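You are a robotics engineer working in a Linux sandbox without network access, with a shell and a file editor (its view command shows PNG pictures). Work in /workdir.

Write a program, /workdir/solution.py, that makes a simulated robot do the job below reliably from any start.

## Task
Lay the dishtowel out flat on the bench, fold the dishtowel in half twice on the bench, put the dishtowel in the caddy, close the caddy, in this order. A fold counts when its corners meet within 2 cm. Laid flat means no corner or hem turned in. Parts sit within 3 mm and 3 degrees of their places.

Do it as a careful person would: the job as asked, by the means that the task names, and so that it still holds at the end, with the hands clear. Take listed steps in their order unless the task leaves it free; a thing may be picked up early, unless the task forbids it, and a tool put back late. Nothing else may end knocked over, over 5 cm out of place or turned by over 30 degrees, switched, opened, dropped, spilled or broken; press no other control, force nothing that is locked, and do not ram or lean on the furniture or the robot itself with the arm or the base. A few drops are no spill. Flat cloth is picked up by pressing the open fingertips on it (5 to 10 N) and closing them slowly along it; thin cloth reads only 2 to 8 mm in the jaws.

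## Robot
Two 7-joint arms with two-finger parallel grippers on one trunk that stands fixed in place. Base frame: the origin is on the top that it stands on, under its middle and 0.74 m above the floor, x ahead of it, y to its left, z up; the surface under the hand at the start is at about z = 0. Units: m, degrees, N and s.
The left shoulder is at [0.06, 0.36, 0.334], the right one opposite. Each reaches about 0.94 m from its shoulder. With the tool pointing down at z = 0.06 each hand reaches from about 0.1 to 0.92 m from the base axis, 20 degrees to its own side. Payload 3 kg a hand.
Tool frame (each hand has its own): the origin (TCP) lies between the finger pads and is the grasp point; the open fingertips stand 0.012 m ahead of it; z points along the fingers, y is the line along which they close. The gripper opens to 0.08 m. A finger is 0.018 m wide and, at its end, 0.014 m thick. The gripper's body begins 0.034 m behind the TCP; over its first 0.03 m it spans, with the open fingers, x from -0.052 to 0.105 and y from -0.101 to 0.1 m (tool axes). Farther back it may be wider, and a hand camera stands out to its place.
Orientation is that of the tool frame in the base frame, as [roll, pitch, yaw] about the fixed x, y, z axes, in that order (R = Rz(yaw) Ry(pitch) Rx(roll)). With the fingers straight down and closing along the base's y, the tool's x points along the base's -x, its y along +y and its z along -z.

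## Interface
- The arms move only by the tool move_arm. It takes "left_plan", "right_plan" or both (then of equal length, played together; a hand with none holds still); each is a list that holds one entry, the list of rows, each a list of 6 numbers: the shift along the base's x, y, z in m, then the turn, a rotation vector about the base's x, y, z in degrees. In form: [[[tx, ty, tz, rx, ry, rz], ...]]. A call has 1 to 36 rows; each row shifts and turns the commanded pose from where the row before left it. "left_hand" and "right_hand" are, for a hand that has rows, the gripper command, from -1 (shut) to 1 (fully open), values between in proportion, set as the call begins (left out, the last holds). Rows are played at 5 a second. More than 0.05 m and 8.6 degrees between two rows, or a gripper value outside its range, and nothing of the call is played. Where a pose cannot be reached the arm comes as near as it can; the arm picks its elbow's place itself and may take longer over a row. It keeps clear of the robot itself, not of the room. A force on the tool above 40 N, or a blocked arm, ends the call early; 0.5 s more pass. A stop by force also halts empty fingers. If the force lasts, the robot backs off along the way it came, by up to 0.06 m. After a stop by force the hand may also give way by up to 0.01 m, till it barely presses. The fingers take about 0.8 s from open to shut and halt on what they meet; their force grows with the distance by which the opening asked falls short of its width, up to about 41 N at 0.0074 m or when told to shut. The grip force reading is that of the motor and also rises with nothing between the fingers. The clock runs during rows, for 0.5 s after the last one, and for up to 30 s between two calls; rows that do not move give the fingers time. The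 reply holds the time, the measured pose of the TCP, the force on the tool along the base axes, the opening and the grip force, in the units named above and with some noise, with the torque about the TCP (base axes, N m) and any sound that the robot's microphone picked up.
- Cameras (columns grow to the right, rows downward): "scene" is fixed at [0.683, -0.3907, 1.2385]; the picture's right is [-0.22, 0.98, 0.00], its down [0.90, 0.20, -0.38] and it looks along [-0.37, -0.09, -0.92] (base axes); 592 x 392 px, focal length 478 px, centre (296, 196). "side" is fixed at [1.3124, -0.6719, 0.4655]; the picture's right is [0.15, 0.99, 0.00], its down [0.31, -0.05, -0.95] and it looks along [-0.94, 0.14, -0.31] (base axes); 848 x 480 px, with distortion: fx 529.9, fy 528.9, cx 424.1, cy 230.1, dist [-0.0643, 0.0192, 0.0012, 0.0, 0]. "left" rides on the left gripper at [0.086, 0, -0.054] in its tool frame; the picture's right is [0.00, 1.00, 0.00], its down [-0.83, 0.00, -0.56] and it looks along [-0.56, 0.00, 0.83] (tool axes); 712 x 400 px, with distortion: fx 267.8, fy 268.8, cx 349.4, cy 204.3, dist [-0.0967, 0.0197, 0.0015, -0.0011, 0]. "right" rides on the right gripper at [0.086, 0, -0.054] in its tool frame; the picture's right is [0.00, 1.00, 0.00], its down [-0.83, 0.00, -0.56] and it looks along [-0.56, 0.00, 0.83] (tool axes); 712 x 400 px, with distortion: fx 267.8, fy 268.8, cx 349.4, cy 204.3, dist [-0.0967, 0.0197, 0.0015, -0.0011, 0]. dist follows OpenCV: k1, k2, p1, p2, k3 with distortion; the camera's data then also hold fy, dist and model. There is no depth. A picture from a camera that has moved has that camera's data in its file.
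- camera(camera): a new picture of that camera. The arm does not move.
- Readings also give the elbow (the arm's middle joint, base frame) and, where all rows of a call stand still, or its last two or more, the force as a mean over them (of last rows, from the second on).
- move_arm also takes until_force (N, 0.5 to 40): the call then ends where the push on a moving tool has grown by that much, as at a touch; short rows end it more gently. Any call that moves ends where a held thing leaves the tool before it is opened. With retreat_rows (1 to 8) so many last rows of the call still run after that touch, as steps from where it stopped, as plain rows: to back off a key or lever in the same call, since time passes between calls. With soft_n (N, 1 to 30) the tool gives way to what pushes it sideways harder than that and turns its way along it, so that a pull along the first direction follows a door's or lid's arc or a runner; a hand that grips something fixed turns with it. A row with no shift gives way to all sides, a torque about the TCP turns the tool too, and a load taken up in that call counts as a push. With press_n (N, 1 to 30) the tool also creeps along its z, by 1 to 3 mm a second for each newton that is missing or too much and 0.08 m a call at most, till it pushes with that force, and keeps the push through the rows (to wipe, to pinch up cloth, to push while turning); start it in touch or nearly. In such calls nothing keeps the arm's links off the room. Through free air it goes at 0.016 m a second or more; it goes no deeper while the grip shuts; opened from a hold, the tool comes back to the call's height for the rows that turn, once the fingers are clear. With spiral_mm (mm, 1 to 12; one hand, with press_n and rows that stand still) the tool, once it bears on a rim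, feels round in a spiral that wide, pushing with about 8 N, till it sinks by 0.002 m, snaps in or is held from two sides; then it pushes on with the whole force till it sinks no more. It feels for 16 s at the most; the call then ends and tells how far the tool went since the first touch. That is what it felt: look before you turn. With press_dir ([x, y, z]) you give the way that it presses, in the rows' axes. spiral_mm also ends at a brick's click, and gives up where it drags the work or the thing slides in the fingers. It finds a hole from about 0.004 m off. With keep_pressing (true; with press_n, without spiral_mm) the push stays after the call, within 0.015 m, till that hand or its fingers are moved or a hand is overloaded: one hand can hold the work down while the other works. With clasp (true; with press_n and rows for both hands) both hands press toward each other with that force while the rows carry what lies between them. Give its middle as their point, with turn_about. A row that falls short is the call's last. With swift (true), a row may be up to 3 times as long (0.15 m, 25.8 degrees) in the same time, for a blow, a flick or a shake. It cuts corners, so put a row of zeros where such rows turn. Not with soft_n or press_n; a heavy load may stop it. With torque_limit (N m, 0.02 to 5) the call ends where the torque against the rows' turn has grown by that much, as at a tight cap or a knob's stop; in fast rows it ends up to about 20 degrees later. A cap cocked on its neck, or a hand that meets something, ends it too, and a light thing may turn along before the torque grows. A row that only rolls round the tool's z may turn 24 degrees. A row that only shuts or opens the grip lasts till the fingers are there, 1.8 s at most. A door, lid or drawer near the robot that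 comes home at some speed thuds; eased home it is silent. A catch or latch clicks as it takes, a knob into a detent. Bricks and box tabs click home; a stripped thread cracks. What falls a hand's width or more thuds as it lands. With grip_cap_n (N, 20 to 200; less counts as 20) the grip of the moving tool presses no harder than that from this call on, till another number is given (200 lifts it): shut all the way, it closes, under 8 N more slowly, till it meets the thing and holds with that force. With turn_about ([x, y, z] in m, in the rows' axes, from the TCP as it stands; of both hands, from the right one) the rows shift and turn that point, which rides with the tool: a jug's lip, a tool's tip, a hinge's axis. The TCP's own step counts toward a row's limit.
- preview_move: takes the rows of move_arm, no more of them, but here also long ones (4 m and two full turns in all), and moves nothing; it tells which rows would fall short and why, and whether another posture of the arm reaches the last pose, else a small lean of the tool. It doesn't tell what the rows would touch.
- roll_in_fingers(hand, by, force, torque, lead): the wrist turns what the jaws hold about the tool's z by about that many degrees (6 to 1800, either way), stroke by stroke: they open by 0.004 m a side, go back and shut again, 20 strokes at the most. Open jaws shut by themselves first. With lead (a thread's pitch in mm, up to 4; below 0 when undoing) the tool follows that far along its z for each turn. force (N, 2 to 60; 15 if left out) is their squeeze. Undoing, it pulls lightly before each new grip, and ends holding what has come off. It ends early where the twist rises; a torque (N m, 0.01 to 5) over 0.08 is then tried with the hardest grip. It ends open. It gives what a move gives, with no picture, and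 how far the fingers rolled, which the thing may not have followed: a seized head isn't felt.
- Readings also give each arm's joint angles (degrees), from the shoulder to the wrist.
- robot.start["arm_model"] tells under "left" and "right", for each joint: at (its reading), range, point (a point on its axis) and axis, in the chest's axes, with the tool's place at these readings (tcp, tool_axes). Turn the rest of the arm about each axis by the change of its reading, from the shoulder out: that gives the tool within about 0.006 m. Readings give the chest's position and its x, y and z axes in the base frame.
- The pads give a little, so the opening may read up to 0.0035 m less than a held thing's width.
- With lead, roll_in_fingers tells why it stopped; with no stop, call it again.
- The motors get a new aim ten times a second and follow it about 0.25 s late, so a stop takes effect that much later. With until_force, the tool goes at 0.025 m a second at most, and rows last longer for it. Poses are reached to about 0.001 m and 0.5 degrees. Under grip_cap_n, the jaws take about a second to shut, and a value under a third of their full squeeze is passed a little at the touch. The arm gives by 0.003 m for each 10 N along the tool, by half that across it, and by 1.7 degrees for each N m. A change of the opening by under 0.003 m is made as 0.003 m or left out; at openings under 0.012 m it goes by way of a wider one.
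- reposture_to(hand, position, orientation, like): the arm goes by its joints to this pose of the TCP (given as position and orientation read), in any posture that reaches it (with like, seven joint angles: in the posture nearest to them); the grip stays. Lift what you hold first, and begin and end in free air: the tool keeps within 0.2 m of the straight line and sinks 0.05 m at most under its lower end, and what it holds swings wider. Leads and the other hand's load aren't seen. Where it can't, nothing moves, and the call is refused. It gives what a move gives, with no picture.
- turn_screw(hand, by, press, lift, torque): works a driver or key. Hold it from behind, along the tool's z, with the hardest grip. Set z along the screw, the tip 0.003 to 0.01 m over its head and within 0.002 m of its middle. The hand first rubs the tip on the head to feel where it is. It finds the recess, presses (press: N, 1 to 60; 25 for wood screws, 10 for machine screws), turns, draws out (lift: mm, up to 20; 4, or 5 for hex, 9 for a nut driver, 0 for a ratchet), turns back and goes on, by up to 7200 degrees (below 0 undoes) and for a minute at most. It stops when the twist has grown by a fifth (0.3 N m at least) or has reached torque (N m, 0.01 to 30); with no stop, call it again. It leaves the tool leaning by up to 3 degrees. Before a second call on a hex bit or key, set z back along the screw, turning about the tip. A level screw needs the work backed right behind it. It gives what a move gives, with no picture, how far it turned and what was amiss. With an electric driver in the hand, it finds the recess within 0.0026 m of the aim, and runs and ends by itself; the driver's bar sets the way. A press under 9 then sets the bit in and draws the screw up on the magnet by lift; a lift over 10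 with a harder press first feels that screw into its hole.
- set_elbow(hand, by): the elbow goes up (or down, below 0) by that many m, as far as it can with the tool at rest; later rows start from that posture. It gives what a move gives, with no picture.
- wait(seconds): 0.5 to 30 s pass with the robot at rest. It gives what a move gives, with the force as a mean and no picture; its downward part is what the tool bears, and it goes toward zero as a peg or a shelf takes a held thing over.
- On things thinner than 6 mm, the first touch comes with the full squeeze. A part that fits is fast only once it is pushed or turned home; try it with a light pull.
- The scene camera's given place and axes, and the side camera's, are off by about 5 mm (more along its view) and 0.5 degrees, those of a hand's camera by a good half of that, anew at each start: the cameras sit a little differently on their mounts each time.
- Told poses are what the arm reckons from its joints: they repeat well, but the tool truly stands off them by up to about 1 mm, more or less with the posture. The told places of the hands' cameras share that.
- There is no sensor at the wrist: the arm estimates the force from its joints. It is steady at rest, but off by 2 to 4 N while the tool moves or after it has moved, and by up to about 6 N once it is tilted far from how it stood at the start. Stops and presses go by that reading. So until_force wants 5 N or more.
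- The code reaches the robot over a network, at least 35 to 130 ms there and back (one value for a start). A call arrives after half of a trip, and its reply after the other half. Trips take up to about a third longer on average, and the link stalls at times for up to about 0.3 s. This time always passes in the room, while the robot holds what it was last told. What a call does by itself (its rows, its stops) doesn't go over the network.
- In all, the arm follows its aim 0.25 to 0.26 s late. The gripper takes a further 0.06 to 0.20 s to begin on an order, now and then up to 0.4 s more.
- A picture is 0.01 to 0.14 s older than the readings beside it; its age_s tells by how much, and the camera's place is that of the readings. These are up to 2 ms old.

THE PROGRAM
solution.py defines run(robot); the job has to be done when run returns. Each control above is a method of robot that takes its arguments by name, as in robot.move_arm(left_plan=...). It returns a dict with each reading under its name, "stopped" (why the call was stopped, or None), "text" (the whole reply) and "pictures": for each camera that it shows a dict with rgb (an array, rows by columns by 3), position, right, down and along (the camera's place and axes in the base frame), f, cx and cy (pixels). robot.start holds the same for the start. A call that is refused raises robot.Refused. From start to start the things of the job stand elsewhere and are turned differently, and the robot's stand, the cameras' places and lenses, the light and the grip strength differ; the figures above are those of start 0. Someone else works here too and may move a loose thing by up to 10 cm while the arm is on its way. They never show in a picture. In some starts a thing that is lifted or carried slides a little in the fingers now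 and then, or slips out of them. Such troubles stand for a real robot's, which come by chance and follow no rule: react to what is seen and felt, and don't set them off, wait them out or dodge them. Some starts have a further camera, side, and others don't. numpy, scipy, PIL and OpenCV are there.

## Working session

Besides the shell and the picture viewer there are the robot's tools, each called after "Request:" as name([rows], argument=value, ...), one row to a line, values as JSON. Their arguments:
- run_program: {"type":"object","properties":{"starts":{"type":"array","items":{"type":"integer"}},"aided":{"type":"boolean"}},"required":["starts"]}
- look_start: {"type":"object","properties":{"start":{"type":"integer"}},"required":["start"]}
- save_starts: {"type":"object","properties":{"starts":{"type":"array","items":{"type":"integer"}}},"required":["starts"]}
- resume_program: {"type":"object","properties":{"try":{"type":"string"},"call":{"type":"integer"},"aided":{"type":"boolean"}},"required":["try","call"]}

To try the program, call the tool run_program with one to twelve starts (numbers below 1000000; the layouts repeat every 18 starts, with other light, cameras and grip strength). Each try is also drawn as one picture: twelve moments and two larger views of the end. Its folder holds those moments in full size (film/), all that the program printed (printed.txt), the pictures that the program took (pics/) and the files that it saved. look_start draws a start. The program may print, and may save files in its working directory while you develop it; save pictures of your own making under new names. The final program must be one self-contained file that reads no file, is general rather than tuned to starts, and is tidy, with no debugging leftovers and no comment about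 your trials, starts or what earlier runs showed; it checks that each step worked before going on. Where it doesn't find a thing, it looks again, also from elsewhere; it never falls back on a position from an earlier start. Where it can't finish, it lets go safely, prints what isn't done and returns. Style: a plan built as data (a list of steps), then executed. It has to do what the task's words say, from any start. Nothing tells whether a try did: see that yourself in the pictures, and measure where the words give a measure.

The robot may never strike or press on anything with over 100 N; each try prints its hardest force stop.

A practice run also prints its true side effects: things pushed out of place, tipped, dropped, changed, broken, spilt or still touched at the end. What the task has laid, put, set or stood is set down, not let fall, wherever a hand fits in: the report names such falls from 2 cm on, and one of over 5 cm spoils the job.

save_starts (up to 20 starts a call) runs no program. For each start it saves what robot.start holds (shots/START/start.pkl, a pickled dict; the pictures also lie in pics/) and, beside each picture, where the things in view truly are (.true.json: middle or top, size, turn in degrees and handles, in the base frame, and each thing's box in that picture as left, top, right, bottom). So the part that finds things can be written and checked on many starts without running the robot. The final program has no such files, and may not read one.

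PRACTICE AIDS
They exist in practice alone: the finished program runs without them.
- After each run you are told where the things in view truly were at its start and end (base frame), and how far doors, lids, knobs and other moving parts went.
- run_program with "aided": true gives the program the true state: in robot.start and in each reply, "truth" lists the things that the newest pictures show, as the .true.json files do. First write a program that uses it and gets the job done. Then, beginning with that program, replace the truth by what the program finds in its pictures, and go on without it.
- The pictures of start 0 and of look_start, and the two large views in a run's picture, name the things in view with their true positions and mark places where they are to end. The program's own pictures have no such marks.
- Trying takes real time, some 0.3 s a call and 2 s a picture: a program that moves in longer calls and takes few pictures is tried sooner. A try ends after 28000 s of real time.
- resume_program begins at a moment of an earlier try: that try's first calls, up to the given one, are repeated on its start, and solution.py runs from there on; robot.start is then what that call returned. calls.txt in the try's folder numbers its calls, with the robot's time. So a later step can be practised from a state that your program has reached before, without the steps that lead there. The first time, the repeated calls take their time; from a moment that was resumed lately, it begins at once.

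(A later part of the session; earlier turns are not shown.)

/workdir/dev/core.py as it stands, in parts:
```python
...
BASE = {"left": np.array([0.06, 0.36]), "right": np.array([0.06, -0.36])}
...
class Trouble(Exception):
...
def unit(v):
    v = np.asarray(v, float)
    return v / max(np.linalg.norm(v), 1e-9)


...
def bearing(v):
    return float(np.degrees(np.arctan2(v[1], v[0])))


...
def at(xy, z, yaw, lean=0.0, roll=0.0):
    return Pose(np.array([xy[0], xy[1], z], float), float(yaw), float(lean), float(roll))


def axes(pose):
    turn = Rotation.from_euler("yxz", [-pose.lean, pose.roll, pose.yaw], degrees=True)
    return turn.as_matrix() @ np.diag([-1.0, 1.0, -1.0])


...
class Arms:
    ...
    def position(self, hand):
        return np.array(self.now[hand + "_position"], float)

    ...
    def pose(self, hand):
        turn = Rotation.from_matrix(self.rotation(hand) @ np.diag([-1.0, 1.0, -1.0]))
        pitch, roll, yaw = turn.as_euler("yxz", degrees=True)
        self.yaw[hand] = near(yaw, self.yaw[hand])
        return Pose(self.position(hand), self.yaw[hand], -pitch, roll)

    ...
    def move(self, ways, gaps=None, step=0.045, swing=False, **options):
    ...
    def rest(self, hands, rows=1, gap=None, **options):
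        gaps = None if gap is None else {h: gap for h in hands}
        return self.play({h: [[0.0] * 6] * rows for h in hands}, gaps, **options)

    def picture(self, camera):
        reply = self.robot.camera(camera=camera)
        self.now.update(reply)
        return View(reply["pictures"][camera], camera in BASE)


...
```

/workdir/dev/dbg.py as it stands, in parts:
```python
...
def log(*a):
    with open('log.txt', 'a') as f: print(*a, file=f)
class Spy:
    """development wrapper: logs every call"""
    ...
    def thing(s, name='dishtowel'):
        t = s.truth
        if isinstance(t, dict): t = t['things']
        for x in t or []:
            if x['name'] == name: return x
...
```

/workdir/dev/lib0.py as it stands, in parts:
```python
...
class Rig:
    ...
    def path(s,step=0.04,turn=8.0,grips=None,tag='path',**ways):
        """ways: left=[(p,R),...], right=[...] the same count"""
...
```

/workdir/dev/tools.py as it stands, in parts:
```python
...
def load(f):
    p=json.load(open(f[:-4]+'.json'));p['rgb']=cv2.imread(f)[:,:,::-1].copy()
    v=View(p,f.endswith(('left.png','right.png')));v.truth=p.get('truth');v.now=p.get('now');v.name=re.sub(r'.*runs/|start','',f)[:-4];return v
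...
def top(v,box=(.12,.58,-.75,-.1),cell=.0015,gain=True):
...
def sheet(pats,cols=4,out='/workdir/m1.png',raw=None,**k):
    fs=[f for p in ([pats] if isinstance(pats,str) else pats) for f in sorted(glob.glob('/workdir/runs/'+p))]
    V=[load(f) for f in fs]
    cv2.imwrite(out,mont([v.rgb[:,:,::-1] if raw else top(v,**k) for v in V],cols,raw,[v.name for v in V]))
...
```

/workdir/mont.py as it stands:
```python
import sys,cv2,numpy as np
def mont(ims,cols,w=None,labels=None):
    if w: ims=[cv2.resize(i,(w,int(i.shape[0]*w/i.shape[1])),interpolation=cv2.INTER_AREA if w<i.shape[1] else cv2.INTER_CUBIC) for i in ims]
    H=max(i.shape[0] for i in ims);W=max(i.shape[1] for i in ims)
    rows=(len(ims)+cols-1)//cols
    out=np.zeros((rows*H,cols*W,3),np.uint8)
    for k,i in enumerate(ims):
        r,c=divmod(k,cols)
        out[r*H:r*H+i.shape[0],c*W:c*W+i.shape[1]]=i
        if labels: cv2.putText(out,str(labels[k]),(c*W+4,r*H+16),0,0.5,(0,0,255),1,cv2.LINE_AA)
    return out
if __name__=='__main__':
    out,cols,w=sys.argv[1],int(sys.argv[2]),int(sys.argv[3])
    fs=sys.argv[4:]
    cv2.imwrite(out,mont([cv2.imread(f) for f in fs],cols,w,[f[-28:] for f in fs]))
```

Request:
run_program(starts=[0,3,4,5,6,8,9,11,12,13,14,17], aided=true)

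```text
start 0: the program ran to its end; ended at 91 s after 57 calls; force stops 0; side effects: none; picture: runs/011_start0/film.png
truly, at the start (base frame, m): dishtowel middle [0.088, -0.811, 0.018], its own corners [[0.085, -0.896, 0.003], [0.211, -0.769, 0.003], [0.028, -0.698, 0.003], [-0.042, -0.906, 0.004]], 32% lying open; bench top [0.152, -0.335, 0.0], turned 90.0 degrees; towel box top [0.342, -0.04, 0.004], turned 90.0 degrees; caddy lid middle [0.385, -0.894, 0.018], turned 159.0 degrees; caddy middle [0.342, -0.04, 0.028], turned 90.0 degrees
truly, at the end (base frame, m): dishtowel middle [0.327, -0.4, 0.006], its own corners [[0.26, -0.204, 0.006], [0.258, -0.574, 0.008], [0.428, -0.615, 0.003], [0.455, -0.2, 0.007]], 72% lying open; bench top [0.152, -0.335, 0.0], turned 90.0 degrees; towel box top [0.342, -0.04, 0.004], turned 90.0 degrees; caddy lid middle [0.385, -0.894, 0.018], turned 159.0 degrees; caddy middle [0.342, -0.04, 0.028], turned 90.0 degrees; display plinth middle [0.157, -0.495, -0.311], turned 90.0 degrees

start 3: the program ran to its end; ended at 103 s after 65 calls; force stops 0; side effects: none; picture: runs/011_start3/film.png
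truly, at the start (base frame, m): dishtowel middle [0.064, -0.778, 0.018], its own corners [[0.075, -0.857, 0.003], [0.177, -0.714, 0.003], [-0.012, -0.671, 0.003], [-0.061, -0.88, 0.004]], 32% lying open; bench top [0.152, -0.335, 0.0], turned 90.0 degrees; towel box top [0.342, -0.04, 0.004], turned 90.0 degrees; caddy lid middle [0.391, -0.8, 0.018], turned 3.0 degrees; caddy middle [0.342, -0.04, 0.028], turned 90.0 degrees
truly, at the end (base frame, m): dishtowel middle [0.333, -0.391, 0.005], its own corners [[0.442, -0.183, 0.003], [0.453, -0.594, 0.003], [0.267, -0.589, 0.006], [0.264, -0.225, 0.008]], 73% lying open; bench top [0.152, -0.335, 0.0], turned 90.0 degrees; towel box top [0.342, -0.04, 0.004], turned 90.0 degrees; caddy lid middle [0.391, -0.8, 0.018], turned 3.0 degrees; caddy middle [0.342, -0.04, 0.028], turned 90.0 degrees

start 4: the program ran to its end; ended at 57 s after 32 calls; force stops 0; side effects: hand towel is still touched; picture: runs/011_start4/film.png
truly, at the start (base frame, m): dishtowel middle [0.073, -0.829, 0.018], its own corners [[0.091, -0.906, 0.003], [0.182, -0.76, 0.003], [-0.011, -0.741, 0.003], [-0.015, -0.953, 0.003]], 31% lying open; bench top [0.152, -0.335, 0.0], turned 90.0 degrees; towel box top [0.342, -0.04, 0.004], turned 90.0 degrees; caddy lid middle [0.376, -0.8, 0.018], turned 20.0 degrees; caddy middle [0.342, -0.04, 0.028], turned 90.0 degrees
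truly, at the end (base frame, m): dishtowel middle [0.293, -0.378, 0.013], its own corners [[0.271, -0.211, 0.008], [0.391, -0.353, 0.01], [0.221, -0.439, 0.033], [0.311, -0.358, 0.02]], 39% lying open; bench top [0.152, -0.335, 0.0], turned 90.0 degrees; towel box top [0.342, -0.04, 0.004], turned 90.0 degrees; caddy lid middle [0.376, -0.8, 0.018], turned 20.0 degrees; caddy middle [0.342, -0.04, 0.028], turned 90.0 degrees

start 5: the program ran to its end; ended at 115 s after 66 calls; force stops 0; side effects: hand towel is still touched; picture: runs/011_start5/film.png
truly, at the start (base frame, m): dishtowel middle [0.11, -0.911, 0.018], its own corners [[0.174, -0.983, 0.003], [0.187, -0.807, 0.003], [-0.004, -0.854, 0.003], [0.063, -1.059, 0.003]], 32% lying open; bench top [0.152, -0.335, 0.0], turned 90.0 degrees; towel box top [0.342, -0.04, 0.004], turned 90.0 degrees; caddy lid middle [0.379, -0.809, 0.018], turned -177.0 degrees; caddy middle [0.342, -0.04, 0.028], turned 90.0 degrees
truly, at the end (base frame, m): dishtowel middle [0.33, -0.41, 0.008], its own corners [[0.215, -0.214, 0.003], [0.222, -0.58, 0.012], [0.48, -0.615, 0.008], [0.404, -0.212, 0.011]], 75% lying open; bench top [0.152, -0.335, 0.0], turned 90.0 degrees; towel box top [0.342, -0.04, 0.004], turned 90.0 degrees; caddy lid middle [0.379, -0.809, 0.018], turned -177.0 degrees; caddy middle [0.342, -0.04, 0.028], turned 90.0 degrees; display plinth middle [0.157, -0.495, -0.311], turned 90.0 degrees

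start 6: the program ran to its end; ended at 83 s after 48 calls; force stops 0; side effects: none; picture: runs/011_start6/film.png
truly, at the start (base frame, m): dishtowel middle [0.093, -0.714, 0.018], its own corners [[0.107, -0.801, 0.003], [0.206, -0.652, 0.003], [0.013, -0.614, 0.004], [-0.017, -0.83, 0.004]], 31% lying open; bench top [0.152, -0.235, 0.0], turned 90.0 degrees; towel box top [0.342, 0.06, 0.004], turned 90.0 degrees; caddy lid middle [0.377, -0.786, 0.018], turned -5.0 degrees; caddy middle [0.342, 0.06, 0.028], turned 90.0 degrees
truly, at the end (base frame, m): dishtowel middle [0.332, -0.383, 0.006], its own corners [[0.256, -0.571, 0.006], [0.295, -0.228, 0.013], [0.438, -0.169, 0.003], [0.46, -0.584, 0.003]], 73% lying open; towel box top [0.342, 0.06, 0.004], turned 90.0 degrees; caddy lid middle [0.377, -0.786, 0.018], turned -5.0 degrees; caddy middle [0.342, 0.06, 0.028], turned 90.0 degrees

start 8: the program ran to its end; ended at 56 s after 32 calls; force stops 0; side effects: hand towel is still touched; picture: runs/011_start8/film.png
truly, at the start (base frame, m): dishtowel middle [0.051, -0.827, 0.019], its own corners [[0.054, -0.906, 0.003], [0.17, -0.774, 0.003], [-0.019, -0.715, 0.003], [-0.038, -0.943, 0.003]], 29% lying open; bench top [0.152, -0.335, 0.0], turned 90.0 degrees; towel box top [0.342, -0.04, 0.004], turned 90.0 degrees; caddy lid middle [0.38, -0.807, 0.018], turned 6.0 degrees; caddy middle [0.342, -0.04, 0.028], turned 90.0 degrees
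truly, at the end (base frame, m): dishtowel middle [0.302, -0.4, 0.013], its own corners [[0.265, -0.205, 0.012], [0.445, -0.486, 0.003], [0.284, -0.51, 0.008], [0.408, -0.394, 0.014]], 40% lying open; bench top [0.152, -0.335, 0.0], turned 90.0 degrees; towel box top [0.342, -0.04, 0.004], turned 90.0 degrees; caddy lid middle [0.38, -0.807, 0.018], turned 6.0 degrees; caddy middle [0.342, -0.04, 0.028], turned 90.0 degrees

start 9: the program ran to its end; ended at 106 s after 65 calls; force stops 0; side effects: none; picture: runs/011_start9/film.png
truly, at the start (base frame, m): dishtowel middle [0.06, -0.843, 0.019], its own corners [[0.067, -0.923, 0.003], [0.177, -0.783, 0.003], [-0.01, -0.745, 0.003], [-0.061, -0.958, 0.003]], 32% lying open; bench top [0.152, -0.335, 0.0], turned 90.0 degrees; towel box top [0.342, -0.04, 0.004], turned 90.0 degrees; caddy lid middle [0.38, -0.883, 0.018], turned -175.0 degrees; caddy middle [0.342, -0.04, 0.028], turned 90.0 degrees
truly, at the end (base frame, m): dishtowel middle [0.335, -0.42, 0.004], its own corners [[0.489, -0.618, 0.004], [0.448, -0.205, 0.011], [0.201, -0.218, 0.005], [0.206, -0.627, 0.014]], 94% lying open; bench top [0.152, -0.335, 0.0], turned 90.0 degrees; towel box top [0.342, -0.04, 0.004], turned 90.0 degrees; caddy lid middle [0.38, -0.883, 0.018], turned -175.0 degrees; caddy middle [0.342, -0.04, 0.028], turned 90.0 degrees; display plinth middle [0.157, -0.495, -0.311], turned 90.0 degrees

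start 11: the program ran to its end; ended at 75 s after 40 calls; force stops 0; side effects: hand towel is still touched; picture: runs/011_start11/film.png
truly, at the start (base frame, m): dishtowel middle [0.089, -0.807, 0.018], its own corners [[0.115, -0.878, 0.003], [0.187, -0.72, 0.003], [-0.006, -0.729, 0.003], [0.018, -0.957, 0.003]], 32% lying open; bench top [0.152, -0.335, 0.0], turned 90.0 degrees; towel box top [0.342, -0.04, 0.004], turned 90.0 degrees; caddy lid middle [0.381, -0.84, 0.018], turned 18.0 degrees; caddy middle [0.342, -0.04, 0.028], turned 90.0 degrees
truly, at the end (base frame, m): dishtowel middle [0.302, -0.4, 0.012], its own corners [[0.267, -0.212, 0.009], [0.454, -0.48, 0.005], [0.278, -0.553, 0.01], [0.411, -0.396, 0.009]], 42% lying open; bench top [0.152, -0.335, 0.0], turned 90.0 degrees; towel box top [0.342, -0.04, 0.004], turned 90.0 degrees; caddy lid middle [0.381, -0.84, 0.018], turned 18.0 degrees; caddy middle [0.342, -0.04, 0.028], turned 90.0 degrees

start 12: the program ran to its end; ended at 130 s after 72 calls; force stops 0; side effects: none; picture: runs/011_start12/film.png
truly, at the start (base frame, m): dishtowel middle [0.055, -0.812, 0.019], its own corners [[0.084, -0.898, 0.003], [0.165, -0.741, 0.003], [-0.03, -0.714, 0.003], [-0.026, -0.953, 0.003]], 32% lying open; bench top [0.152, -0.335, 0.0], turned 90.0 degrees; towel box top [0.342, -0.04, 0.004], turned 90.0 degrees; caddy lid middle [0.388, -0.76, 0.018], turned 90.0 degrees; caddy middle [0.342, -0.04, 0.028], turned 90.0 degrees
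truly, at the end (base frame, m): dishtowel middle [0.34, -0.39, 0.003], its own corners [[0.205, -0.183, 0.003], [0.192, -0.589, 0.004], [0.485, -0.601, 0.003], [0.485, -0.187, 0.003]], 98% lying open; bench top [0.152, -0.335, 0.0], turned 90.0 degrees; towel box top [0.342, -0.04, 0.004], turned 90.0 degrees; caddy lid middle [0.388, -0.76, 0.018], turned 90.0 degrees; caddy middle [0.342, -0.04, 0.028], turned 90.0 degrees

start 13: the program ran to its end; ended at 115 s after 65 calls; force stops 0; side effects: none; picture: runs/011_start13/film.png
truly, at the start (base frame, m): dishtowel middle [0.094, -0.846, 0.019], its own corners [[0.108, -0.934, 0.003], [0.207, -0.785, 0.003], [0.013, -0.745, 0.003], [-0.001, -0.966, 0.004]], 30% lying open; bench top [0.152, -0.335, 0.0], turned 90.0 degrees; towel box top [0.342, -0.04, 0.004], turned 90.0 degrees; caddy lid middle [0.352, -0.787, 0.018], turned -7.0 degrees; caddy middle [0.342, -0.04, 0.028], turned 90.0 degrees
truly, at the end (base frame, m): dishtowel middle [0.311, -0.386, 0.005], its own corners [[0.5, -0.549, 0.003], [0.371, -0.152, 0.003], [0.199, -0.205, 0.009], [0.215, -0.614, 0.014]], 88% lying open; bench top [0.152, -0.335, 0.0], turned 90.0 degrees; towel box top [0.342, -0.04, 0.004], turned 90.0 degrees; caddy lid middle [0.352, -0.787, 0.018], turned -7.0 degrees; caddy middle [0.342, -0.04, 0.028], turned 90.0 degrees

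start 14: the program ran to its end; ended at 116 s after 66 calls; force stops 0; side effects: none; picture: runs/011_start14/film.png
truly, at the start (base frame, m): dishtowel middle [0.07, -0.833, 0.018], its own corners [[0.109, -0.907, 0.003], [0.154, -0.734, 0.003], [-0.037, -0.771, 0.003], [0.025, -0.987, 0.003]], 31% lying open; bench top [0.152, -0.335, 0.0], turned 90.0 degrees; towel box top [0.342, -0.04, 0.004], turned 90.0 degrees; caddy lid middle [0.362, -0.816, 0.018], turned 173.0 degrees; caddy middle [0.342, -0.04, 0.028], turned 90.0 degrees
truly, at the end (base frame, m): dishtowel middle [0.334, -0.397, 0.003], its own corners [[0.192, -0.192, 0.005], [0.19, -0.6, 0.01], [0.478, -0.606, 0.006], [0.48, -0.19, 0.003]], 99% lying open; bench top [0.152, -0.335, 0.0], turned 90.0 degrees; towel box top [0.342, -0.04, 0.004], turned 90.0 degrees; caddy lid middle [0.362, -0.816, 0.018], turned 173.0 degrees; caddy middle [0.342, -0.04, 0.028], turned 90.0 degrees

start 17: the program ran to its end; ended at 82 s after 49 calls; force stops 0; side effects: hand towel is still touched; picture: runs/011_start17/film.png
truly, at the start (base frame, m): dishtowel middle [0.091, -0.832, 0.018], its own corners [[0.109, -0.912, 0.003], [0.201, -0.764, 0.003], [0.008, -0.744, 0.003], [0.009, -0.956, 0.003]], 30% lying open; bench top [0.152, -0.335, 0.0], turned 90.0 degrees; towel box top [0.342, -0.04, 0.004], turned 90.0 degrees; caddy lid middle [0.393, -0.824, 0.018], turned -106.0 degrees; caddy middle [0.342, -0.04, 0.028], turned 90.0 degrees
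truly, at the end (base frame, m): dishtowel middle [0.254, -0.329, 0.05], its own corners [[0.264, -0.206, 0.158], [0.378, -0.404, 0.003], [0.331, -0.533, 0.012], [0.245, -0.229, 0.009]], 33% lying open; towel box top [0.342, -0.04, 0.004], turned 90.0 degrees; caddy lid middle [0.393, -0.824, 0.018], turned -106.0 degrees; caddy middle [0.342, -0.04, 0.028], turned 90.0 degrees
```

```bash
cd /workdir; for d in runs/011*; do echo "== $d: $(grep -v '^\[' $d/log.txt | grep -v joints | cut -c1-80 | tr '\n' ';' | tr -s ' ')"; done; cat >> dev/tools.py <<'E'
def lasts(run,cam='right',k=-1):
    ds=sorted(glob.glob(f'/workdir/runs/{run}_start*'),key=lambda d:int(d.split('start')[-1]))
    return [sorted(glob.glob(d+f'/v*{cam}.png'))[k].split('runs/')[1] for d in ds if len(glob.glob(d+f'/v*{cam}.png'))>=abs(k)]
E
python3 -c "
import sys;sys.path.insert(0,'dev')
from tools import *
sheet(lasts('011'),4,box=(.14,.56,-.72,-.1))"
```

```text
== runs/011_start0: first [-0.042 -0.913] 1.321034651608032;first [ 0.031 -0.676] 4.089114021644971;hang 0.4342659534115113;tip [ 0.416 -0.257] 1.7213414888975227 -95.14621599237998;span 0.40859999999999996; cand [ 0.292 -0.628] flaw 3.5 dist 0.411 seen 0.77 aim -48; cand [ 0.45 -0.499] flaw 1.7 dist 0.339 seen 0.92 aim -1; cand [ 0.429 -0.33 ] flaw 1.6 dist 0.202 seen 0.76 aim -1;WAY back;span 0.31429999999999997;
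== runs/011_start11: first [ 0.017 -0.962] 2.4381099399048374;first [-0.022 -0.735] 5.767735428981886;hang 0.3168190095846515;tip [ 0.446 -0.239] 2.828226423325872 -106.73316805486863;span 0.29690000000000005; cand [ 0.239 -0.578] flaw 5.9 dist 0.360 seen 0.25 aim 19; cand [ 0.461 -0.48 ] flaw 1.4 dist 0.330 seen 0.87 aim -9; cand [ 0.31 -0.182] flaw 5.5 dist 0.062 seen 0.25 aim -16;WAY back;SHORT right;TROUBLE short;
== runs/011_start12: first [-0.027 -0.957] 2.8472681511099327;first [-0.043 -0.717] 5.389101513454145;hang 0.46368644122167024;tip [ 0.39 -0.266] 2.454840009692656 -85.0084561976566;span 0.4101; cand [ 0.199 -0.621] flaw 5.6 dist 0.408 seen 1.00 aim 6; cand [ 0.238 -0.647] flaw 3.9 dist 0.430 seen 0.95 aim -51; cand [ 0.43 -0.485] flaw 1.8 dist 0.316 seen 0.39 aim 7; cand [ 0.444 -0.367] flaw 2.0 dist 0.236 seen 0.99 aim -10; cand [ 0.261 -0.175] flaw 5.8 dist 0.043 seen 0.80 aim -21;span 0.39749999999999996; cand [ 0.359 -0.536] flaw 1.8 dist 0.347 seen 0.98 aim 2; cand [ 0.51 -0.645] flaw 4.1 dist 0.426 seen 0.55 aim 53; cand [ 0.341 -0.396] flaw 2.3 dist 0.238 seen 0.97 aim 10;WAY forth;span 0.30369999999999997;
== runs/011_start13: first [-0.001 -0.96 ] 3.978963307782024;hang 0.40499369657588347;tip [ 0.391 -0.271] 7.325825806575626 -104.99182150926282;span 0.30469999999999997; cand [ 0.476 -0.543] flaw 1.3 dist 0.389 seen 0.95 aim -24; cand [ 0.351 -0.14 ] flaw 2.2 dist 0.120 seen 0.48 aim -16;span 0.3822; cand [ 0.321 -0.291] flaw 2.4 dist 0.193 seen 0.81 aim 12; cand [ 0.275 -0.497] flaw 1.2 dist 0.357 seen 0.98 aim 6;WAY forth;span 0.31779999999999997;
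== runs/011_start14: first [-0.046 -0.773] 5.869980478830158;hang 0.32340160515770855;tip [ 0.452 -0.234] 1.6831087389983113 -108.20843577559022;span 0.3659; cand [ 0.225 -0.585] flaw 5.9 dist 0.367 seen 0.97 aim 0; cand [ 0.276 -0.628] flaw 2.1 dist 0.409 seen 0.31 aim 46; cand [ 0.458 -0.483] flaw 1.8 dist 0.330 seen 0.47 aim 0; cand [ 0.455 -0.34 ] flaw 1.7 dist 0.230 seen 0.86 aim -9;span 0.37529999999999997; cand [ 0.296 -0.482] flaw 2.3 dist 0.333 seen 0.97 aim 5; cand [ 0.489 -0.628] flaw 3.3 dist 0.410 seen 0.31 aim -47;WAY forth;span 0.29580000000000006;
== runs/011_start17: first [ 0.059 -0.718] 6.141483109690932;hang 0.33749817195576387;tip [ 0.342 -0.263] 9.955965384705447 -77.08301962378982;span 0.2675; cand [ 0.198 -0.482] flaw 2.0 dist 0.271 seen 0.61 aim 13; cand [ 0.48 -0.422] flaw 1.9 dist 0.299 seen 0.95 aim -9;span 0.2741; cand [ 0.235 -0.502] flaw 4.8 dist 0.284 seen 0.96 aim 14; cand [ 0.377 -0.401] flaw 1.8 dist 0.212 seen 0.92 aim 2;SHORT right;TROUBLE short;
== runs/011_start3: first [-0.063 -0.884] 1.886310012177439;first [-0.011 -0.644] 2.972868458828086;first [ 0.177 -0.72 ] 8.274517876806788;hang 0.45586318176823454;tip [ 0.367 -0.271] 1.950965031193959 -99.28417000700249;span 0.3841; cand [ 0.403 -0.529] flaw 1.6 dist 0.341 seen 0.92 aim -2; cand [ 0.26 -0.183] flaw 5.1 dist 0.037 seen 0.91 aim -3;WAY back;span 0.3065;
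== runs/011_start4: first [ 0.041 -0.714] 5.548799483655349;hang 0.3435320834167202;tip [ 0.383 -0.274] 2.5434291321712954 -91.72525988810897;span 0.2722; cand [ 0.203 -0.497] flaw 1.6 dist 0.284 seen 0.66 aim 12; cand [ 0.451 -0.382] flaw 1.9 dist 0.251 seen 0.95 aim -6;SHORT right;TROUBLE short;
== runs/011_start5: first [-0.028 -0.83 ] 4.950607719559942;hang 0.427483290602231;tip [ 0.417 -0.232] 1.7399957906223342 -107.39407458461648;span 0.4163; cand [ 0.202 -0.269] flaw 5.6 dist 0.077 seen 0.30 aim -26; cand [ 0.217 -0.648] flaw 5.9 dist 0.431 seen 0.89 aim -4; cand [ 0.403 -0.541] flaw 5.8 dist 0.352 seen 0.25 aim -38; cand [ 0.417 -0.488] flaw 5.7 dist 0.311 seen 0.75 aim 1; cand [ 0.352 -0.307] flaw 5.6 dist 0.126 seen 0.49 aim 13;span 0.40570000000000006; cand [ 0.317 -0.48 ] flaw 2.4 dist 0.319 seen 0.96 aim -7; cand [ 0.544 -0.655] flaw 3.3 dist 0.439 seen 0.58 aim -6; cand [ 0.397 -0.308] flaw 2.5 dist 0.136 seen 0.56 aim -20;WAY forth;span 0.29960000000000003;
== runs/011_start6: first [-0.016 -0.829] 1.8882659316418164;hang 0.4367271090972089;tip [ 0.293 -0.263] 3.3076503655043017 -91.44023435855856;span 0.3971; cand [ 0.456 -0.501] flaw 1.6 dist 0.343 seen 0.93 aim -3; cand [ 0.394 -0.307] flaw 2.7 dist 0.160 seen 0.42 aim 2;WAY back;span 0.3030999999999999;
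== runs/011_start8: first [-0.023 -0.714] 4.925626296416055;hang 0.34548025799501614;tip [ 0.409 -0.235] 1.516711766925963 -101.02206600660861;span 0.3166; cand [ 0.436 -0.491] flaw 3.3 dist 0.324 seen 0.44 aim -14; cand [ 0.414 -0.434] flaw 3.4 dist 0.264 seen 0.61 aim 88;SHORT right;TROUBLE short;
== runs/011_start9: first [-0.053 -0.948] 1.7220991330090543;hang 0.4126950482339536;tip [ 0.391 -0.251] 1.2103071253343465 -107.82085361374556;span 0.3218; cand [ 0.246 -0.602] flaw 4.6 dist 0.384 seen 0.91 aim 7; cand [ 0.298 -0.608] flaw 5.2 dist 0.391 seen 0.68 aim 5; cand [ 0.455 -0.596] flaw 4.8 dist 0.424 seen 0.64 aim -28; cand [ 0.35 -0.423] flaw 5.8 dist 0.223 seen 0.36 aim 3; cand [ 0.306 -0.294] flaw 3.2 dist 0.088 seen 0.34 aim 100; cand [ 0.252 -0.34 ] flaw 5.6 dist 0.122 seen 0.32 aim -45;span 0.4129999999999999; cand [ 0.309 -0.524] flaw 2.8 dist 0.360 seen 0.96 aim 3; cand [ 0.472 -0.178] flaw 4.7 dist 0.049 seen 0.34 aim -42; cand [ 0.347 -0.308] flaw 2.4 dist 0.176 seen 0.57 aim -2;WAY forth;span 0.3217;
```

View /workdir/m1.png

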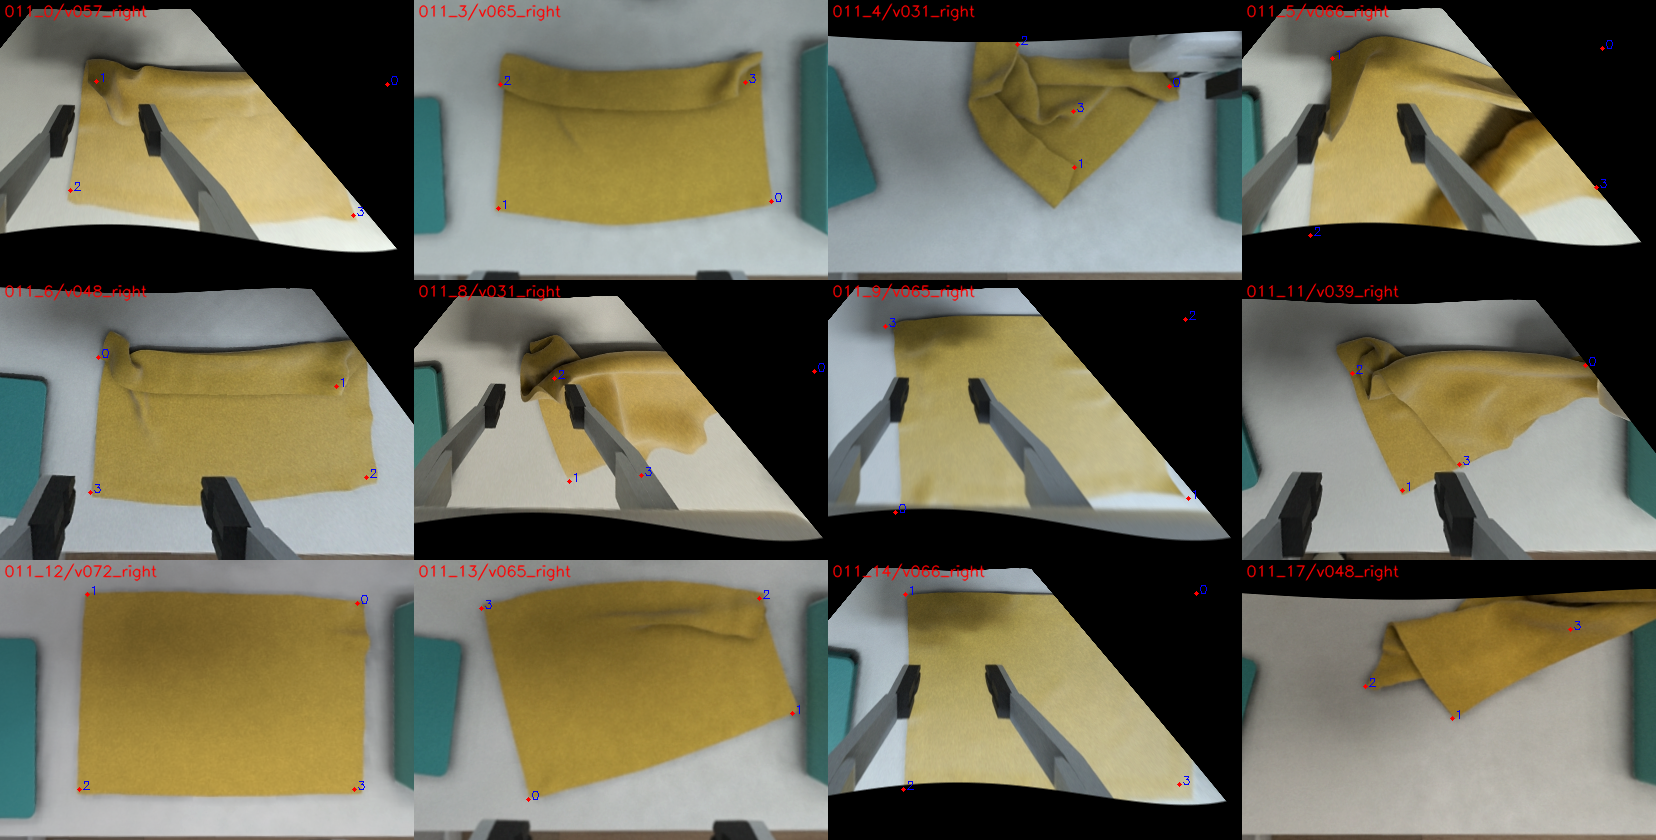

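```bash
cd /workdir; cut -c1-210 runs/011_start0/log.txt | sed 's/ rt=[0-9]*//' | grep -v 'pic ' | sed -n '1,22p;44,70p'; for i in 4 8 11 17; do echo; tail -7 runs/011_start$i/log.txt | grep -v cand | cut -c1-260; done
```

```text
[1 t=3.1] L[0.45, 0.15, 0.3] F-0.3 g80.2/0 R[0.118, -0.811, 0.28] F1.8 g80.2/0  
first [-0.042 -0.913] 1.321034651608032
[3 t=5.5] R[0.002, -0.889, 0.051] F0.7 g60.0/0 right_hand=0.50 
[4 t=6.7] R[0.002, -0.888, 0.04] F0.3 T[0.19, -0.13] g60.0/0 press_n=8 
[5 t=7.8] R[0.002, -0.889, 0.031] F1.9 T[0.28, 0.07] g60.0/0 press_n=8 
[6 t=9.0] R[0.003, -0.888, 0.026] F1.0 T[0.14, -0.01] g60.0/0 press_n=8 
[7 t=10.1] R[0.003, -0.888, 0.022] F3.9 T[0.21, -0.23] g60.0/0 press_n=8 
[8 t=11.5] R[0.003, -0.889, 0.022] F4.5 g0.0/30 right_hand=-1.00 
[10 t=12.4] R[0.003, -0.888, 0.05] F0.1 g0.0/31  
first [ 0.031 -0.676] 4.089114021644971
[11 t=15.3] R[0.045, -0.724, 0.05] F0.3 g60.0/0 right_hand=0.50 
[12 t=16.5] R[0.044, -0.725, 0.042] F0.4 T[0.15, -0.08] g60.0/0 press_n=8 
[13 t=17.6] R[0.045, -0.724, 0.036] F0.7 T[0.17, 0.1] g60.0/0 press_n=8 
[14 t=18.8] R[0.045, -0.724, 0.03] F1.0 T[0.12, -0.14] g60.0/0 press_n=8 
[15 t=20.0] R[0.044, -0.724, 0.025] F1.4 T[0.03, -0.01] g60.0/0 press_n=8 
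[16 t=22.5] R[0.045, -0.725, 0.024] F1.9 g3.0/41 right_hand=-1.00 
[18 t=23.4] R[0.045, -0.724, 0.054] F-0.7 g3.0/40  
[19 t=28.7] R[0.38, -0.21, 0.5] F0.4 g3.0/41  
[20 t=29.6] R[0.38, -0.211, 0.5] F0.2 g3.0/41  
hang 0.4342659534115113
[22 t=34.5] R[0.38, -0.654, 0.101] F-0.1 g3.0/41  
[23 t=37.6] L[0.381, -0.2, 0.241] F0.5 g80.2/0  
[43 t=72.1] R[0.401, -0.49, 0.017] F4.7 T[0.15, 0.01] g60.4/0 press_n=8 
[44 t=73.2] R[0.401, -0.49, 0.016] F7.1 T[0.06, -0.01] g60.4/0 press_n=8 
[45 t=75.8] R[0.402, -0.49, 0.016] F6.3 g4.9/41 right_hand=-1.00 
[47 t=76.7] R[0.401, -0.49, 0.044] F-1.2 g4.9/41  
[48 t=78.4] L[0.4, -0.22, 0.179] F0.4 g3.8/41 R[0.4, -0.52, 0.2] F-0.5 g4.6/41  
[49 t=80.0] L[0.48, -0.22, 0.341] F0.5 g3.8/41 R[0.48, -0.52, 0.34] F-1.2 g4.6/41  
[50 t=82.0] R[0.479, -0.546, 0.34] F-0.1 g4.9/41 until_force=5 STOP in row 4 (right hand): the force on the tool changed by as much as 
span 0.31429999999999997
[52 t=86.7] L[0.25, -0.238, 0.036] F0.9 g3.8/41 R[0.25, -0.554, 0.036] F-0.1 g4.6/41  
[53 t=87.4] L[0.25, -0.238, 0.029] F2.6 g3.8/41 R[0.25, -0.555, 0.028] F0.5 g4.6/41  
[54 t=88.8] L[0.25, -0.238, 0.028] F1.7 g59.7/0 R[0.25, -0.555, 0.028] F0.5 g60.0/0 left_hand=0.50 right_hand=0.50 
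[55 t=89.7] L[0.25, -0.238, 0.058] F1.1 g59.7/0 R[0.251, -0.555, 0.053] F-0.2 g60.0/0   right hand out of reach, approached as far as the arm can: row 1 (row 1: the arm would meet the robot's body; short
[56 t=90.5] L[0.268, -0.209, 0.083] F2.0 g59.7/0 R[0.251, -0.555, 0.053] F-0.2 g60.0/0   right hand out of reach, approached as far as the arm can: row 1 (row 1: joint 4 at its end (1 is at the shoulder)

[30 t=53.5 rt=206] R[0.44, -0.48, 0.279] F-0.1 g60.2/0  
[31 t=53.5 rt=208] pic right [[0.271, -0.211, 0.008], [0.391, -0.353, 0.01], [0.221, -0.439, 0.033], [0.311, -0.358, 0.02]] 0.39 0.045
[32 t=56.9 rt=218] R[0.296, -0.461, 0.107] F-0.1 g60.2/0 right_hand=0.50  right hand out of reach, approached as far as the arm can: row 6 (row 6: the arm would meet the other arm; short by 0.008 m and 1.0 degrees)
SHORT right
TROUBLE short

[30 t=53.4 rt=219] R[0.262, -0.537, 0.054] F0.0 g60.4/0   right hand out of reach, approached as far as the arm can: row 1 (row 1: joint 4 at its end (1 is at the shoulder); short by 0.041 m and 3.0 degrees)
[31 t=53.4 rt=221] pic right [[0.265, -0.205, 0.012], [0.445, -0.486, 0.003], [0.284, -0.51, 0.008], [0.408, -0.394, 0.014]] 0.4 0.051
[32 t=55.5 rt=228] R[0.262, -0.537, 0.054] F0.0 g60.4/0 right_hand=0.50  right hand out of reach, approached as far as the arm can: row 1 (row 1: the arm would meet the robot's body; short by 0.015 m and 6.0 degrees)
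SHORT right
TROUBLE short

WAY back
[40 t=74.5 rt=263] R[0.35, -0.496, 0.12] F-1.5 g59.5/0 right_hand=0.50  right hand out of reach, approached as far as the arm can: row 6 (row 6: joint 6, 7 at its end (1 is at the shoulder); short by 0.014 m and 7.0 degrees)
SHORT right
TROUBLE short

[47 t=75.3 rt=276] R[0.44, -0.48, 0.28] F-0.8 g60.2/0  
[48 t=75.3 rt=277] pic right [[0.264, -0.206, 0.158], [0.378, -0.404, 0.003], [0.331, -0.533, 0.012], [0.246, -0.23, 0.009]] 0.33 0.199
[49 t=81.7 rt=298] R[0.298, -0.491, 0.065] F0.4 g60.2/0 right_hand=0.50  right hand out of reach, approached as far as the arm can: row 8 (row 8: joint 4 at its end (1 is at the shoulder); short by 0.025 m and 0.0 degrees)
SHORT right
TROUBLE short
```

```bash
cd /workdir; python3 - <<'E'
import sys;sys.path.insert(0,'dev')
from tools import *
ims=[];lab=[]
for i in (5,9,13,14):
    fs=sorted(glob.glob(f'runs/011_start{i}/v*.png'))
    L=[f for f in fs if 'left' in f]
    R=[f for f in fs if 'right' in f and load(f).origin[2]>.3]
    row=[top(load(L[1]),(.2,.56,-.6,-.1),.00125),cv2.convertScaleAbs(cv2.imread(L[2])[112:400,150:550],alpha=1.3)]+[top(load(f),(.19,.55,-.67,-.17),.00125) for f in R[1:3]]
    ims+=row;lab+=[i]*4
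cv2.imwrite('m1.png',mont(ims,4,None,lab))
E
```

```text
(no output)
```

View /workdir/m1.png

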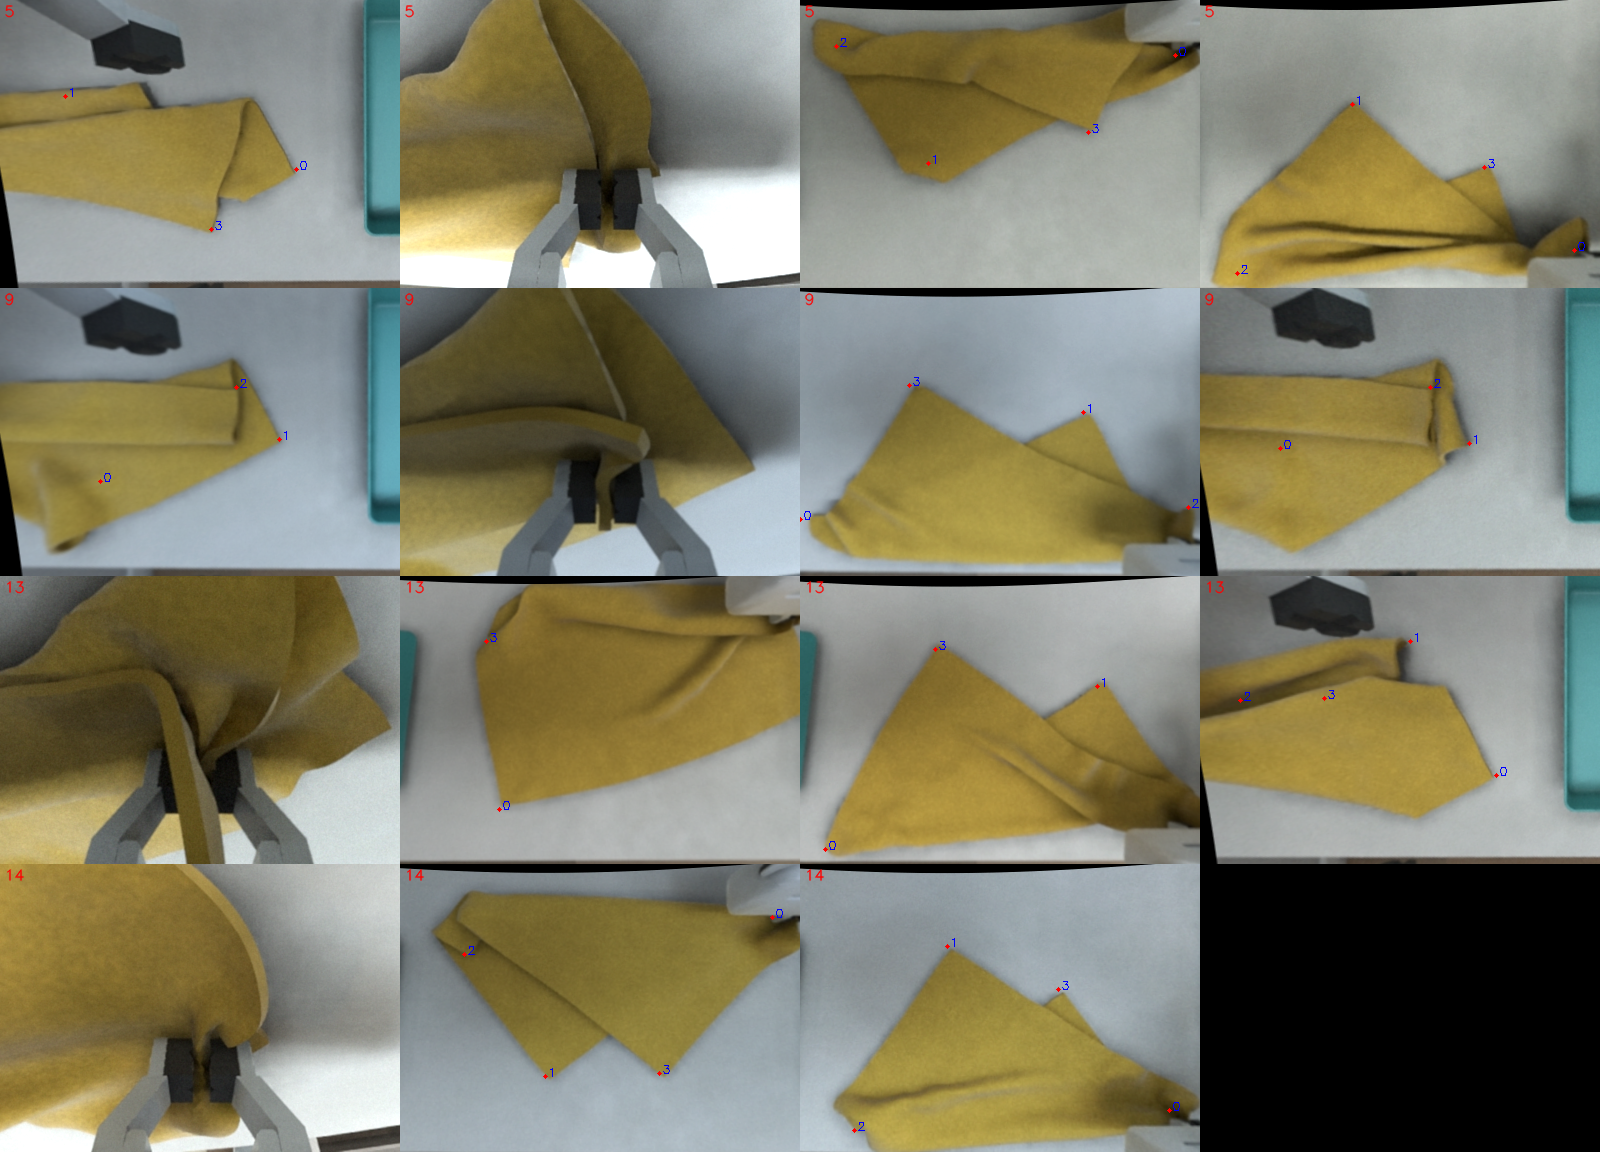

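```bash
cd /workdir; tail -2 runs/011_start12/calls.txt; python3 - <<'E'
s=open('dev/dbg.py').read()
s=s.replace("*extra)","*[l[l.find('(')+1:][:110] if 'out of reach' in l else l for l in extra])")
open('dev/dbg.py','w').write(s)
E
cat > dev/p1.py <<'E'
def lifted(q, z): return q._replace(p=np.array([q.p[0], q.p[1], z]))
def pinch_flat(a, poses, gap=0.06, f=8, layers=1, pic=True):
    top = .015 + .004 * layers
    a.move({h: [lifted(q, .07), lifted(q, top + .01)] for h, q in poses.items()}, {h: gap for h in poses}, swing=True)
    a.move({h: lifted(q, top) for h, q in poses.items()})
    for h, q in poses.items():
        if np.linalg.norm(a.position(h) - lifted(q, top).p) > .006: log('SHORT', h); raise Trouble('short')
    for _ in range(4):
        a.rest(poses, 3, press_n=f)
        if all(a.now[h + '_contact_force'][2] > f - 2.5 for h in poses): break
    a.rest(poses, 1, gap=0)
    if pic:
        for h in poses: a.picture(h)
def corners(s): return np.array(s.thing()['own_corners'])[:, :2]
def look(s, a, y=-.42):
    a.move({'left': at([.42, .05], .3, -40), 'right': at([.40, y], .32, 0, -22)})
    a.picture('right')
    return corners(s)
def named(C):
    c = C.mean(0); f = lambda sx, sy: C[np.argmax((C - c) @ [sx, sy])]
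    return f(1, 1), f(1, -1), f(-1, 1), f(-1, -1)
E
cat > dev/e5.py <<'E'
def run(robot):
    s = Spy(robot); a = Arms(s); a.yaw['left'] = -60
    a.picture('right')
    def spots(FL, FR, inset=.013, side=.05):
        u = unit(FL - FR); n = np.array([-u[1], u[0]])
        return FL - side * u + inset * n, FR + side * u + inset * n, bearing(u) - 90
    FL, FR, BL, BR = named(corners(s))
    l, r, yaw = spots(FL, FR)
    pinch_flat(a, {'left': at(l, 0, yaw), 'right': at(r, 0, yaw)})
    a.move({'left': [at(l, .03, yaw), at([.52, -.265], .03, 0), at([.52, -.265], .02, 0)], 'right': [at(r, .03, yaw), at([.52, -.265 - (l[1] - r[1])], .03, 0), at([.52, -.265 - (l[1] - r[1])], .02, 0)]}, step=.015)
    a.rest(['left', 'right'], 1, gap=.06)
    a.move({h: lifted(a.pose(h), .1) for h in BASE})
    FL, FR, BL, BR = named(look(s, a))
    l, r, yaw = spots(FL, FR)
    pinch_flat(a, {'left': at(l, 0, yaw), 'right': at(r, 0, yaw)})
    l2, r2, yaw2 = spots(BL, BR, -.013)
    way = lambda p, q, roll: [at(p + (q - p) * (1 - np.cos(t)) / 2, .02 + .012 * t / np.pi + .11 * np.sin(t), yaw + (yaw2 - yaw) * t / np.pi, 0, roll * min(1, t / 2)) for t in np.linspace(0, np.pi, 15)[1:]]
    a.move({'left': way(l, l2, 0), 'right': way(r, r2, 15)})
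    a.picture('side'); a.picture('right')
    a.rest(['left', 'right'], 1, gap=.06)
    a.picture('side')
    a.move({h: lifted(a.pose(h), .1) for h in BASE})
    look(s, a); a.picture('side')
E
cat dev/core.py dev/dbg.py dev/p1.py dev/e5.py > solution.py; python3 -c "
import sys;sys.path.insert(0,'dev')
from core import *
print(axes(at([0,0],0,0,0,15))[:,2])"; ls runs/011_start12/*side* | head -2
```

```text
71 129.4 s move_arm
72 129.5 s camera
[ 0.          0.25881905 -0.96592583]
runs/011_start12/v033_side.json
runs/011_start12/v033_side.png
```

Request:
resume_program(try="runs/011_start12", call=72, aided=true)

```text
start 12: the program ran to its end; ended at 172 s after 27 calls; force stops 0; side effects: none; picture: runs/012_start12/film.png
truly, at the start (base frame, m): dishtowel middle [0.055, -0.812, 0.019], its own corners [[0.084, -0.898, 0.003], [0.165, -0.741, 0.003], [-0.03, -0.714, 0.003], [-0.026, -0.953, 0.003]], 32% lying open; bench top [0.152, -0.335, 0.0], turned 90.0 degrees; towel box top [0.342, -0.04, 0.004], turned 90.0 degrees; caddy lid middle [0.388, -0.76, 0.018], turned 90.0 degrees; caddy middle [0.342, -0.04, 0.028], turned 90.0 degrees
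truly, at the end (base frame, m): dishtowel middle [0.283, -0.429, 0.008], its own corners [[0.244, -0.22, 0.003], [0.244, -0.639, 0.004], [0.272, -0.571, 0.016], [0.278, -0.241, 0.015]], 46% lying open; bench top [0.152, -0.335, 0.0], turned 90.0 degrees; towel box top [0.342, -0.04, 0.004], turned 90.0 degrees; caddy lid middle [0.388, -0.76, 0.018], turned 90.0 degrees; caddy middle [0.342, -0.04, 0.028], turned 90.0 degrees
```

```bash
cd /workdir; cat > lg <<'E'
#!/bin/bash
sed 's/ rt=[0-9]*//; s/ \(left\|right\)_hand=[-0-9.]*//g; s/, /,/g; s/STOP in row [0-9]* ([a-z ]*): the force on the tool changed.*/TOUCH/' runs/$1/log.txt | cut -c1-${2:-190}
E
chmod +x lg; ./lg 012_start12; python3 -c "
import sys;sys.path.insert(0,'dev')
from tools import *
sheet('012*/v*.png',4,raw=450)"
```

```text
[1 t=129.5] pic right [[0.205,-0.183,0.003],[0.192,-0.589,0.004],[0.485,-0.601,0.003],[0.485,-0.187,0.003]] 0.98 0.016
[2 t=132.5] L[0.472,-0.238,0.029] F-0.4 g60.0/0 R[0.472,-0.552,0.029] F-0.3 g59.7/0 
[3 t=133.3] L[0.472,-0.236,0.019] F-1.1 g60.0/0 R[0.471,-0.551,0.019] F0.0 g59.7/0  
[4 t=134.6] L[0.473,-0.238,0.016] F7.3 T[-0.06,-0.13] g60.0/0 R[0.472,-0.551,0.016] F6.3 T[0.09,0.05] g59.7/0 press_n=8 
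[5 t=140.2] L[0.472,-0.24,0.016] F4.4 g4.0/44 R[0.473,-0.55,0.016] F7.9 g5.5/9 
[6 t=140.2] pic left [[0.203,-0.183,0.003],[0.193,-0.59,0.004],[0.485,-0.575,0.002],[0.486,-0.213,0.003]] 0.96 0.016
[7 t=140.2] pic right [[0.203,-0.183,0.003],[0.193,-0.59,0.004],[0.485,-0.575,0.002],[0.486,-0.213,0.003]] 0.96 0.016
[8 t=142.3] L[0.518,-0.265,0.018] F1.7 g4.0/44 R[0.52,-0.576,0.017] F1.2 g5.5/9  
[9 t=145.2] L[0.517,-0.268,0.019] F-0.2 g59.5/0 R[0.521,-0.573,0.018] F-0.5 g60.0/0 
[10 t=146.4] L[0.52,-0.261,0.097] F-0.3 g59.5/0 R[0.519,-0.58,0.099] F-0.5 g60.0/0  
[11 t=148.8] L[0.42,0.049,0.301] F-1.3 g59.5/0 R[0.4,-0.42,0.32] F-1.3 g60.0/0  
[12 t=148.8] pic right [[0.244,-0.205,0.004],[0.242,-0.616,0.004],[0.534,-0.625,0.003],[0.534,-0.221,0.003]] 1.0 0.01
[13 t=152.6] L[0.521,-0.271,0.029] F-1.4 g59.5/0 R[0.521,-0.575,0.029] F-1.4 g60.0/0 
[14 t=153.6] L[0.521,-0.271,0.019] F-0.7 g59.5/0 R[0.521,-0.576,0.019] F-0.1 g60.0/0  
[15 t=154.8] L[0.521,-0.272,0.016] F8.0 T[0.0,-0.03] g59.5/0 R[0.521,-0.576,0.016] F8.0 T[-0.08,0.15] g60.0/0 press_n=8 
[16 t=160.5] L[0.521,-0.273,0.016] F6.2 g4.5/15 R[0.522,-0.575,0.016] F7.8 g4.0/44 
[17 t=160.5] pic left [[0.247,-0.206,0.004],[0.242,-0.616,0.004],[0.535,-0.6,0.002],[0.534,-0.247,0.003]] 0.97 0.017
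[18 t=160.5] pic right [[0.247,-0.206,0.004],[0.242,-0.616,0.004],[0.535,-0.6,0.002],[0.534,-0.247,0.003]] 0.97 0.017
[19 t=164.2] L[0.256,-0.254,0.029] F1.3 g4.5/15 R[0.254,-0.566,0.03] F0.6 g4.0/44  
[20 t=164.2] pic side [[0.249,-0.205,0.005],[0.243,-0.617,0.004],[0.265,-0.541,0.01],[0.28,-0.249,0.012]] 0.43 0.03
[21 t=164.2] pic right [[0.249,-0.205,0.005],[0.243,-0.617,0.004],[0.265,-0.541,0.01],[0.28,-0.249,0.012]] 0.43 0.03
[22 t=167.4] L[0.255,-0.255,0.029] F0.0 g60.0/0 R[0.254,-0.564,0.031] F5.2 g59.2/0 
[23 t=167.4] pic side [[0.244,-0.22,0.003],[0.245,-0.639,0.005],[0.264,-0.563,0.016],[0.28,-0.243,0.014]] 0.45 0.035
[24 t=168.7] L[0.257,-0.252,0.097] F0.4 g60.0/0 R[0.255,-0.566,0.098] F0.0 g59.5/0  
[25 t=171.8] L[0.419,0.05,0.3] F-0.5 g60.0/0 R[0.4,-0.421,0.32] F0.6 g59.5/0  
[26 t=171.8] pic right [[0.244,-0.22,0.003],[0.244,-0.639,0.004],[0.272,-0.571,0.016],[0.278,-0.241,0.015]] 0.46 0.044
[27 t=171.8] pic side [[0.244,-0.22,0.003],[0.244,-0.639,0.004],[0.272,-0.571,0.016],[0.278,-0.241,0.015]] 0.46 0.044
```

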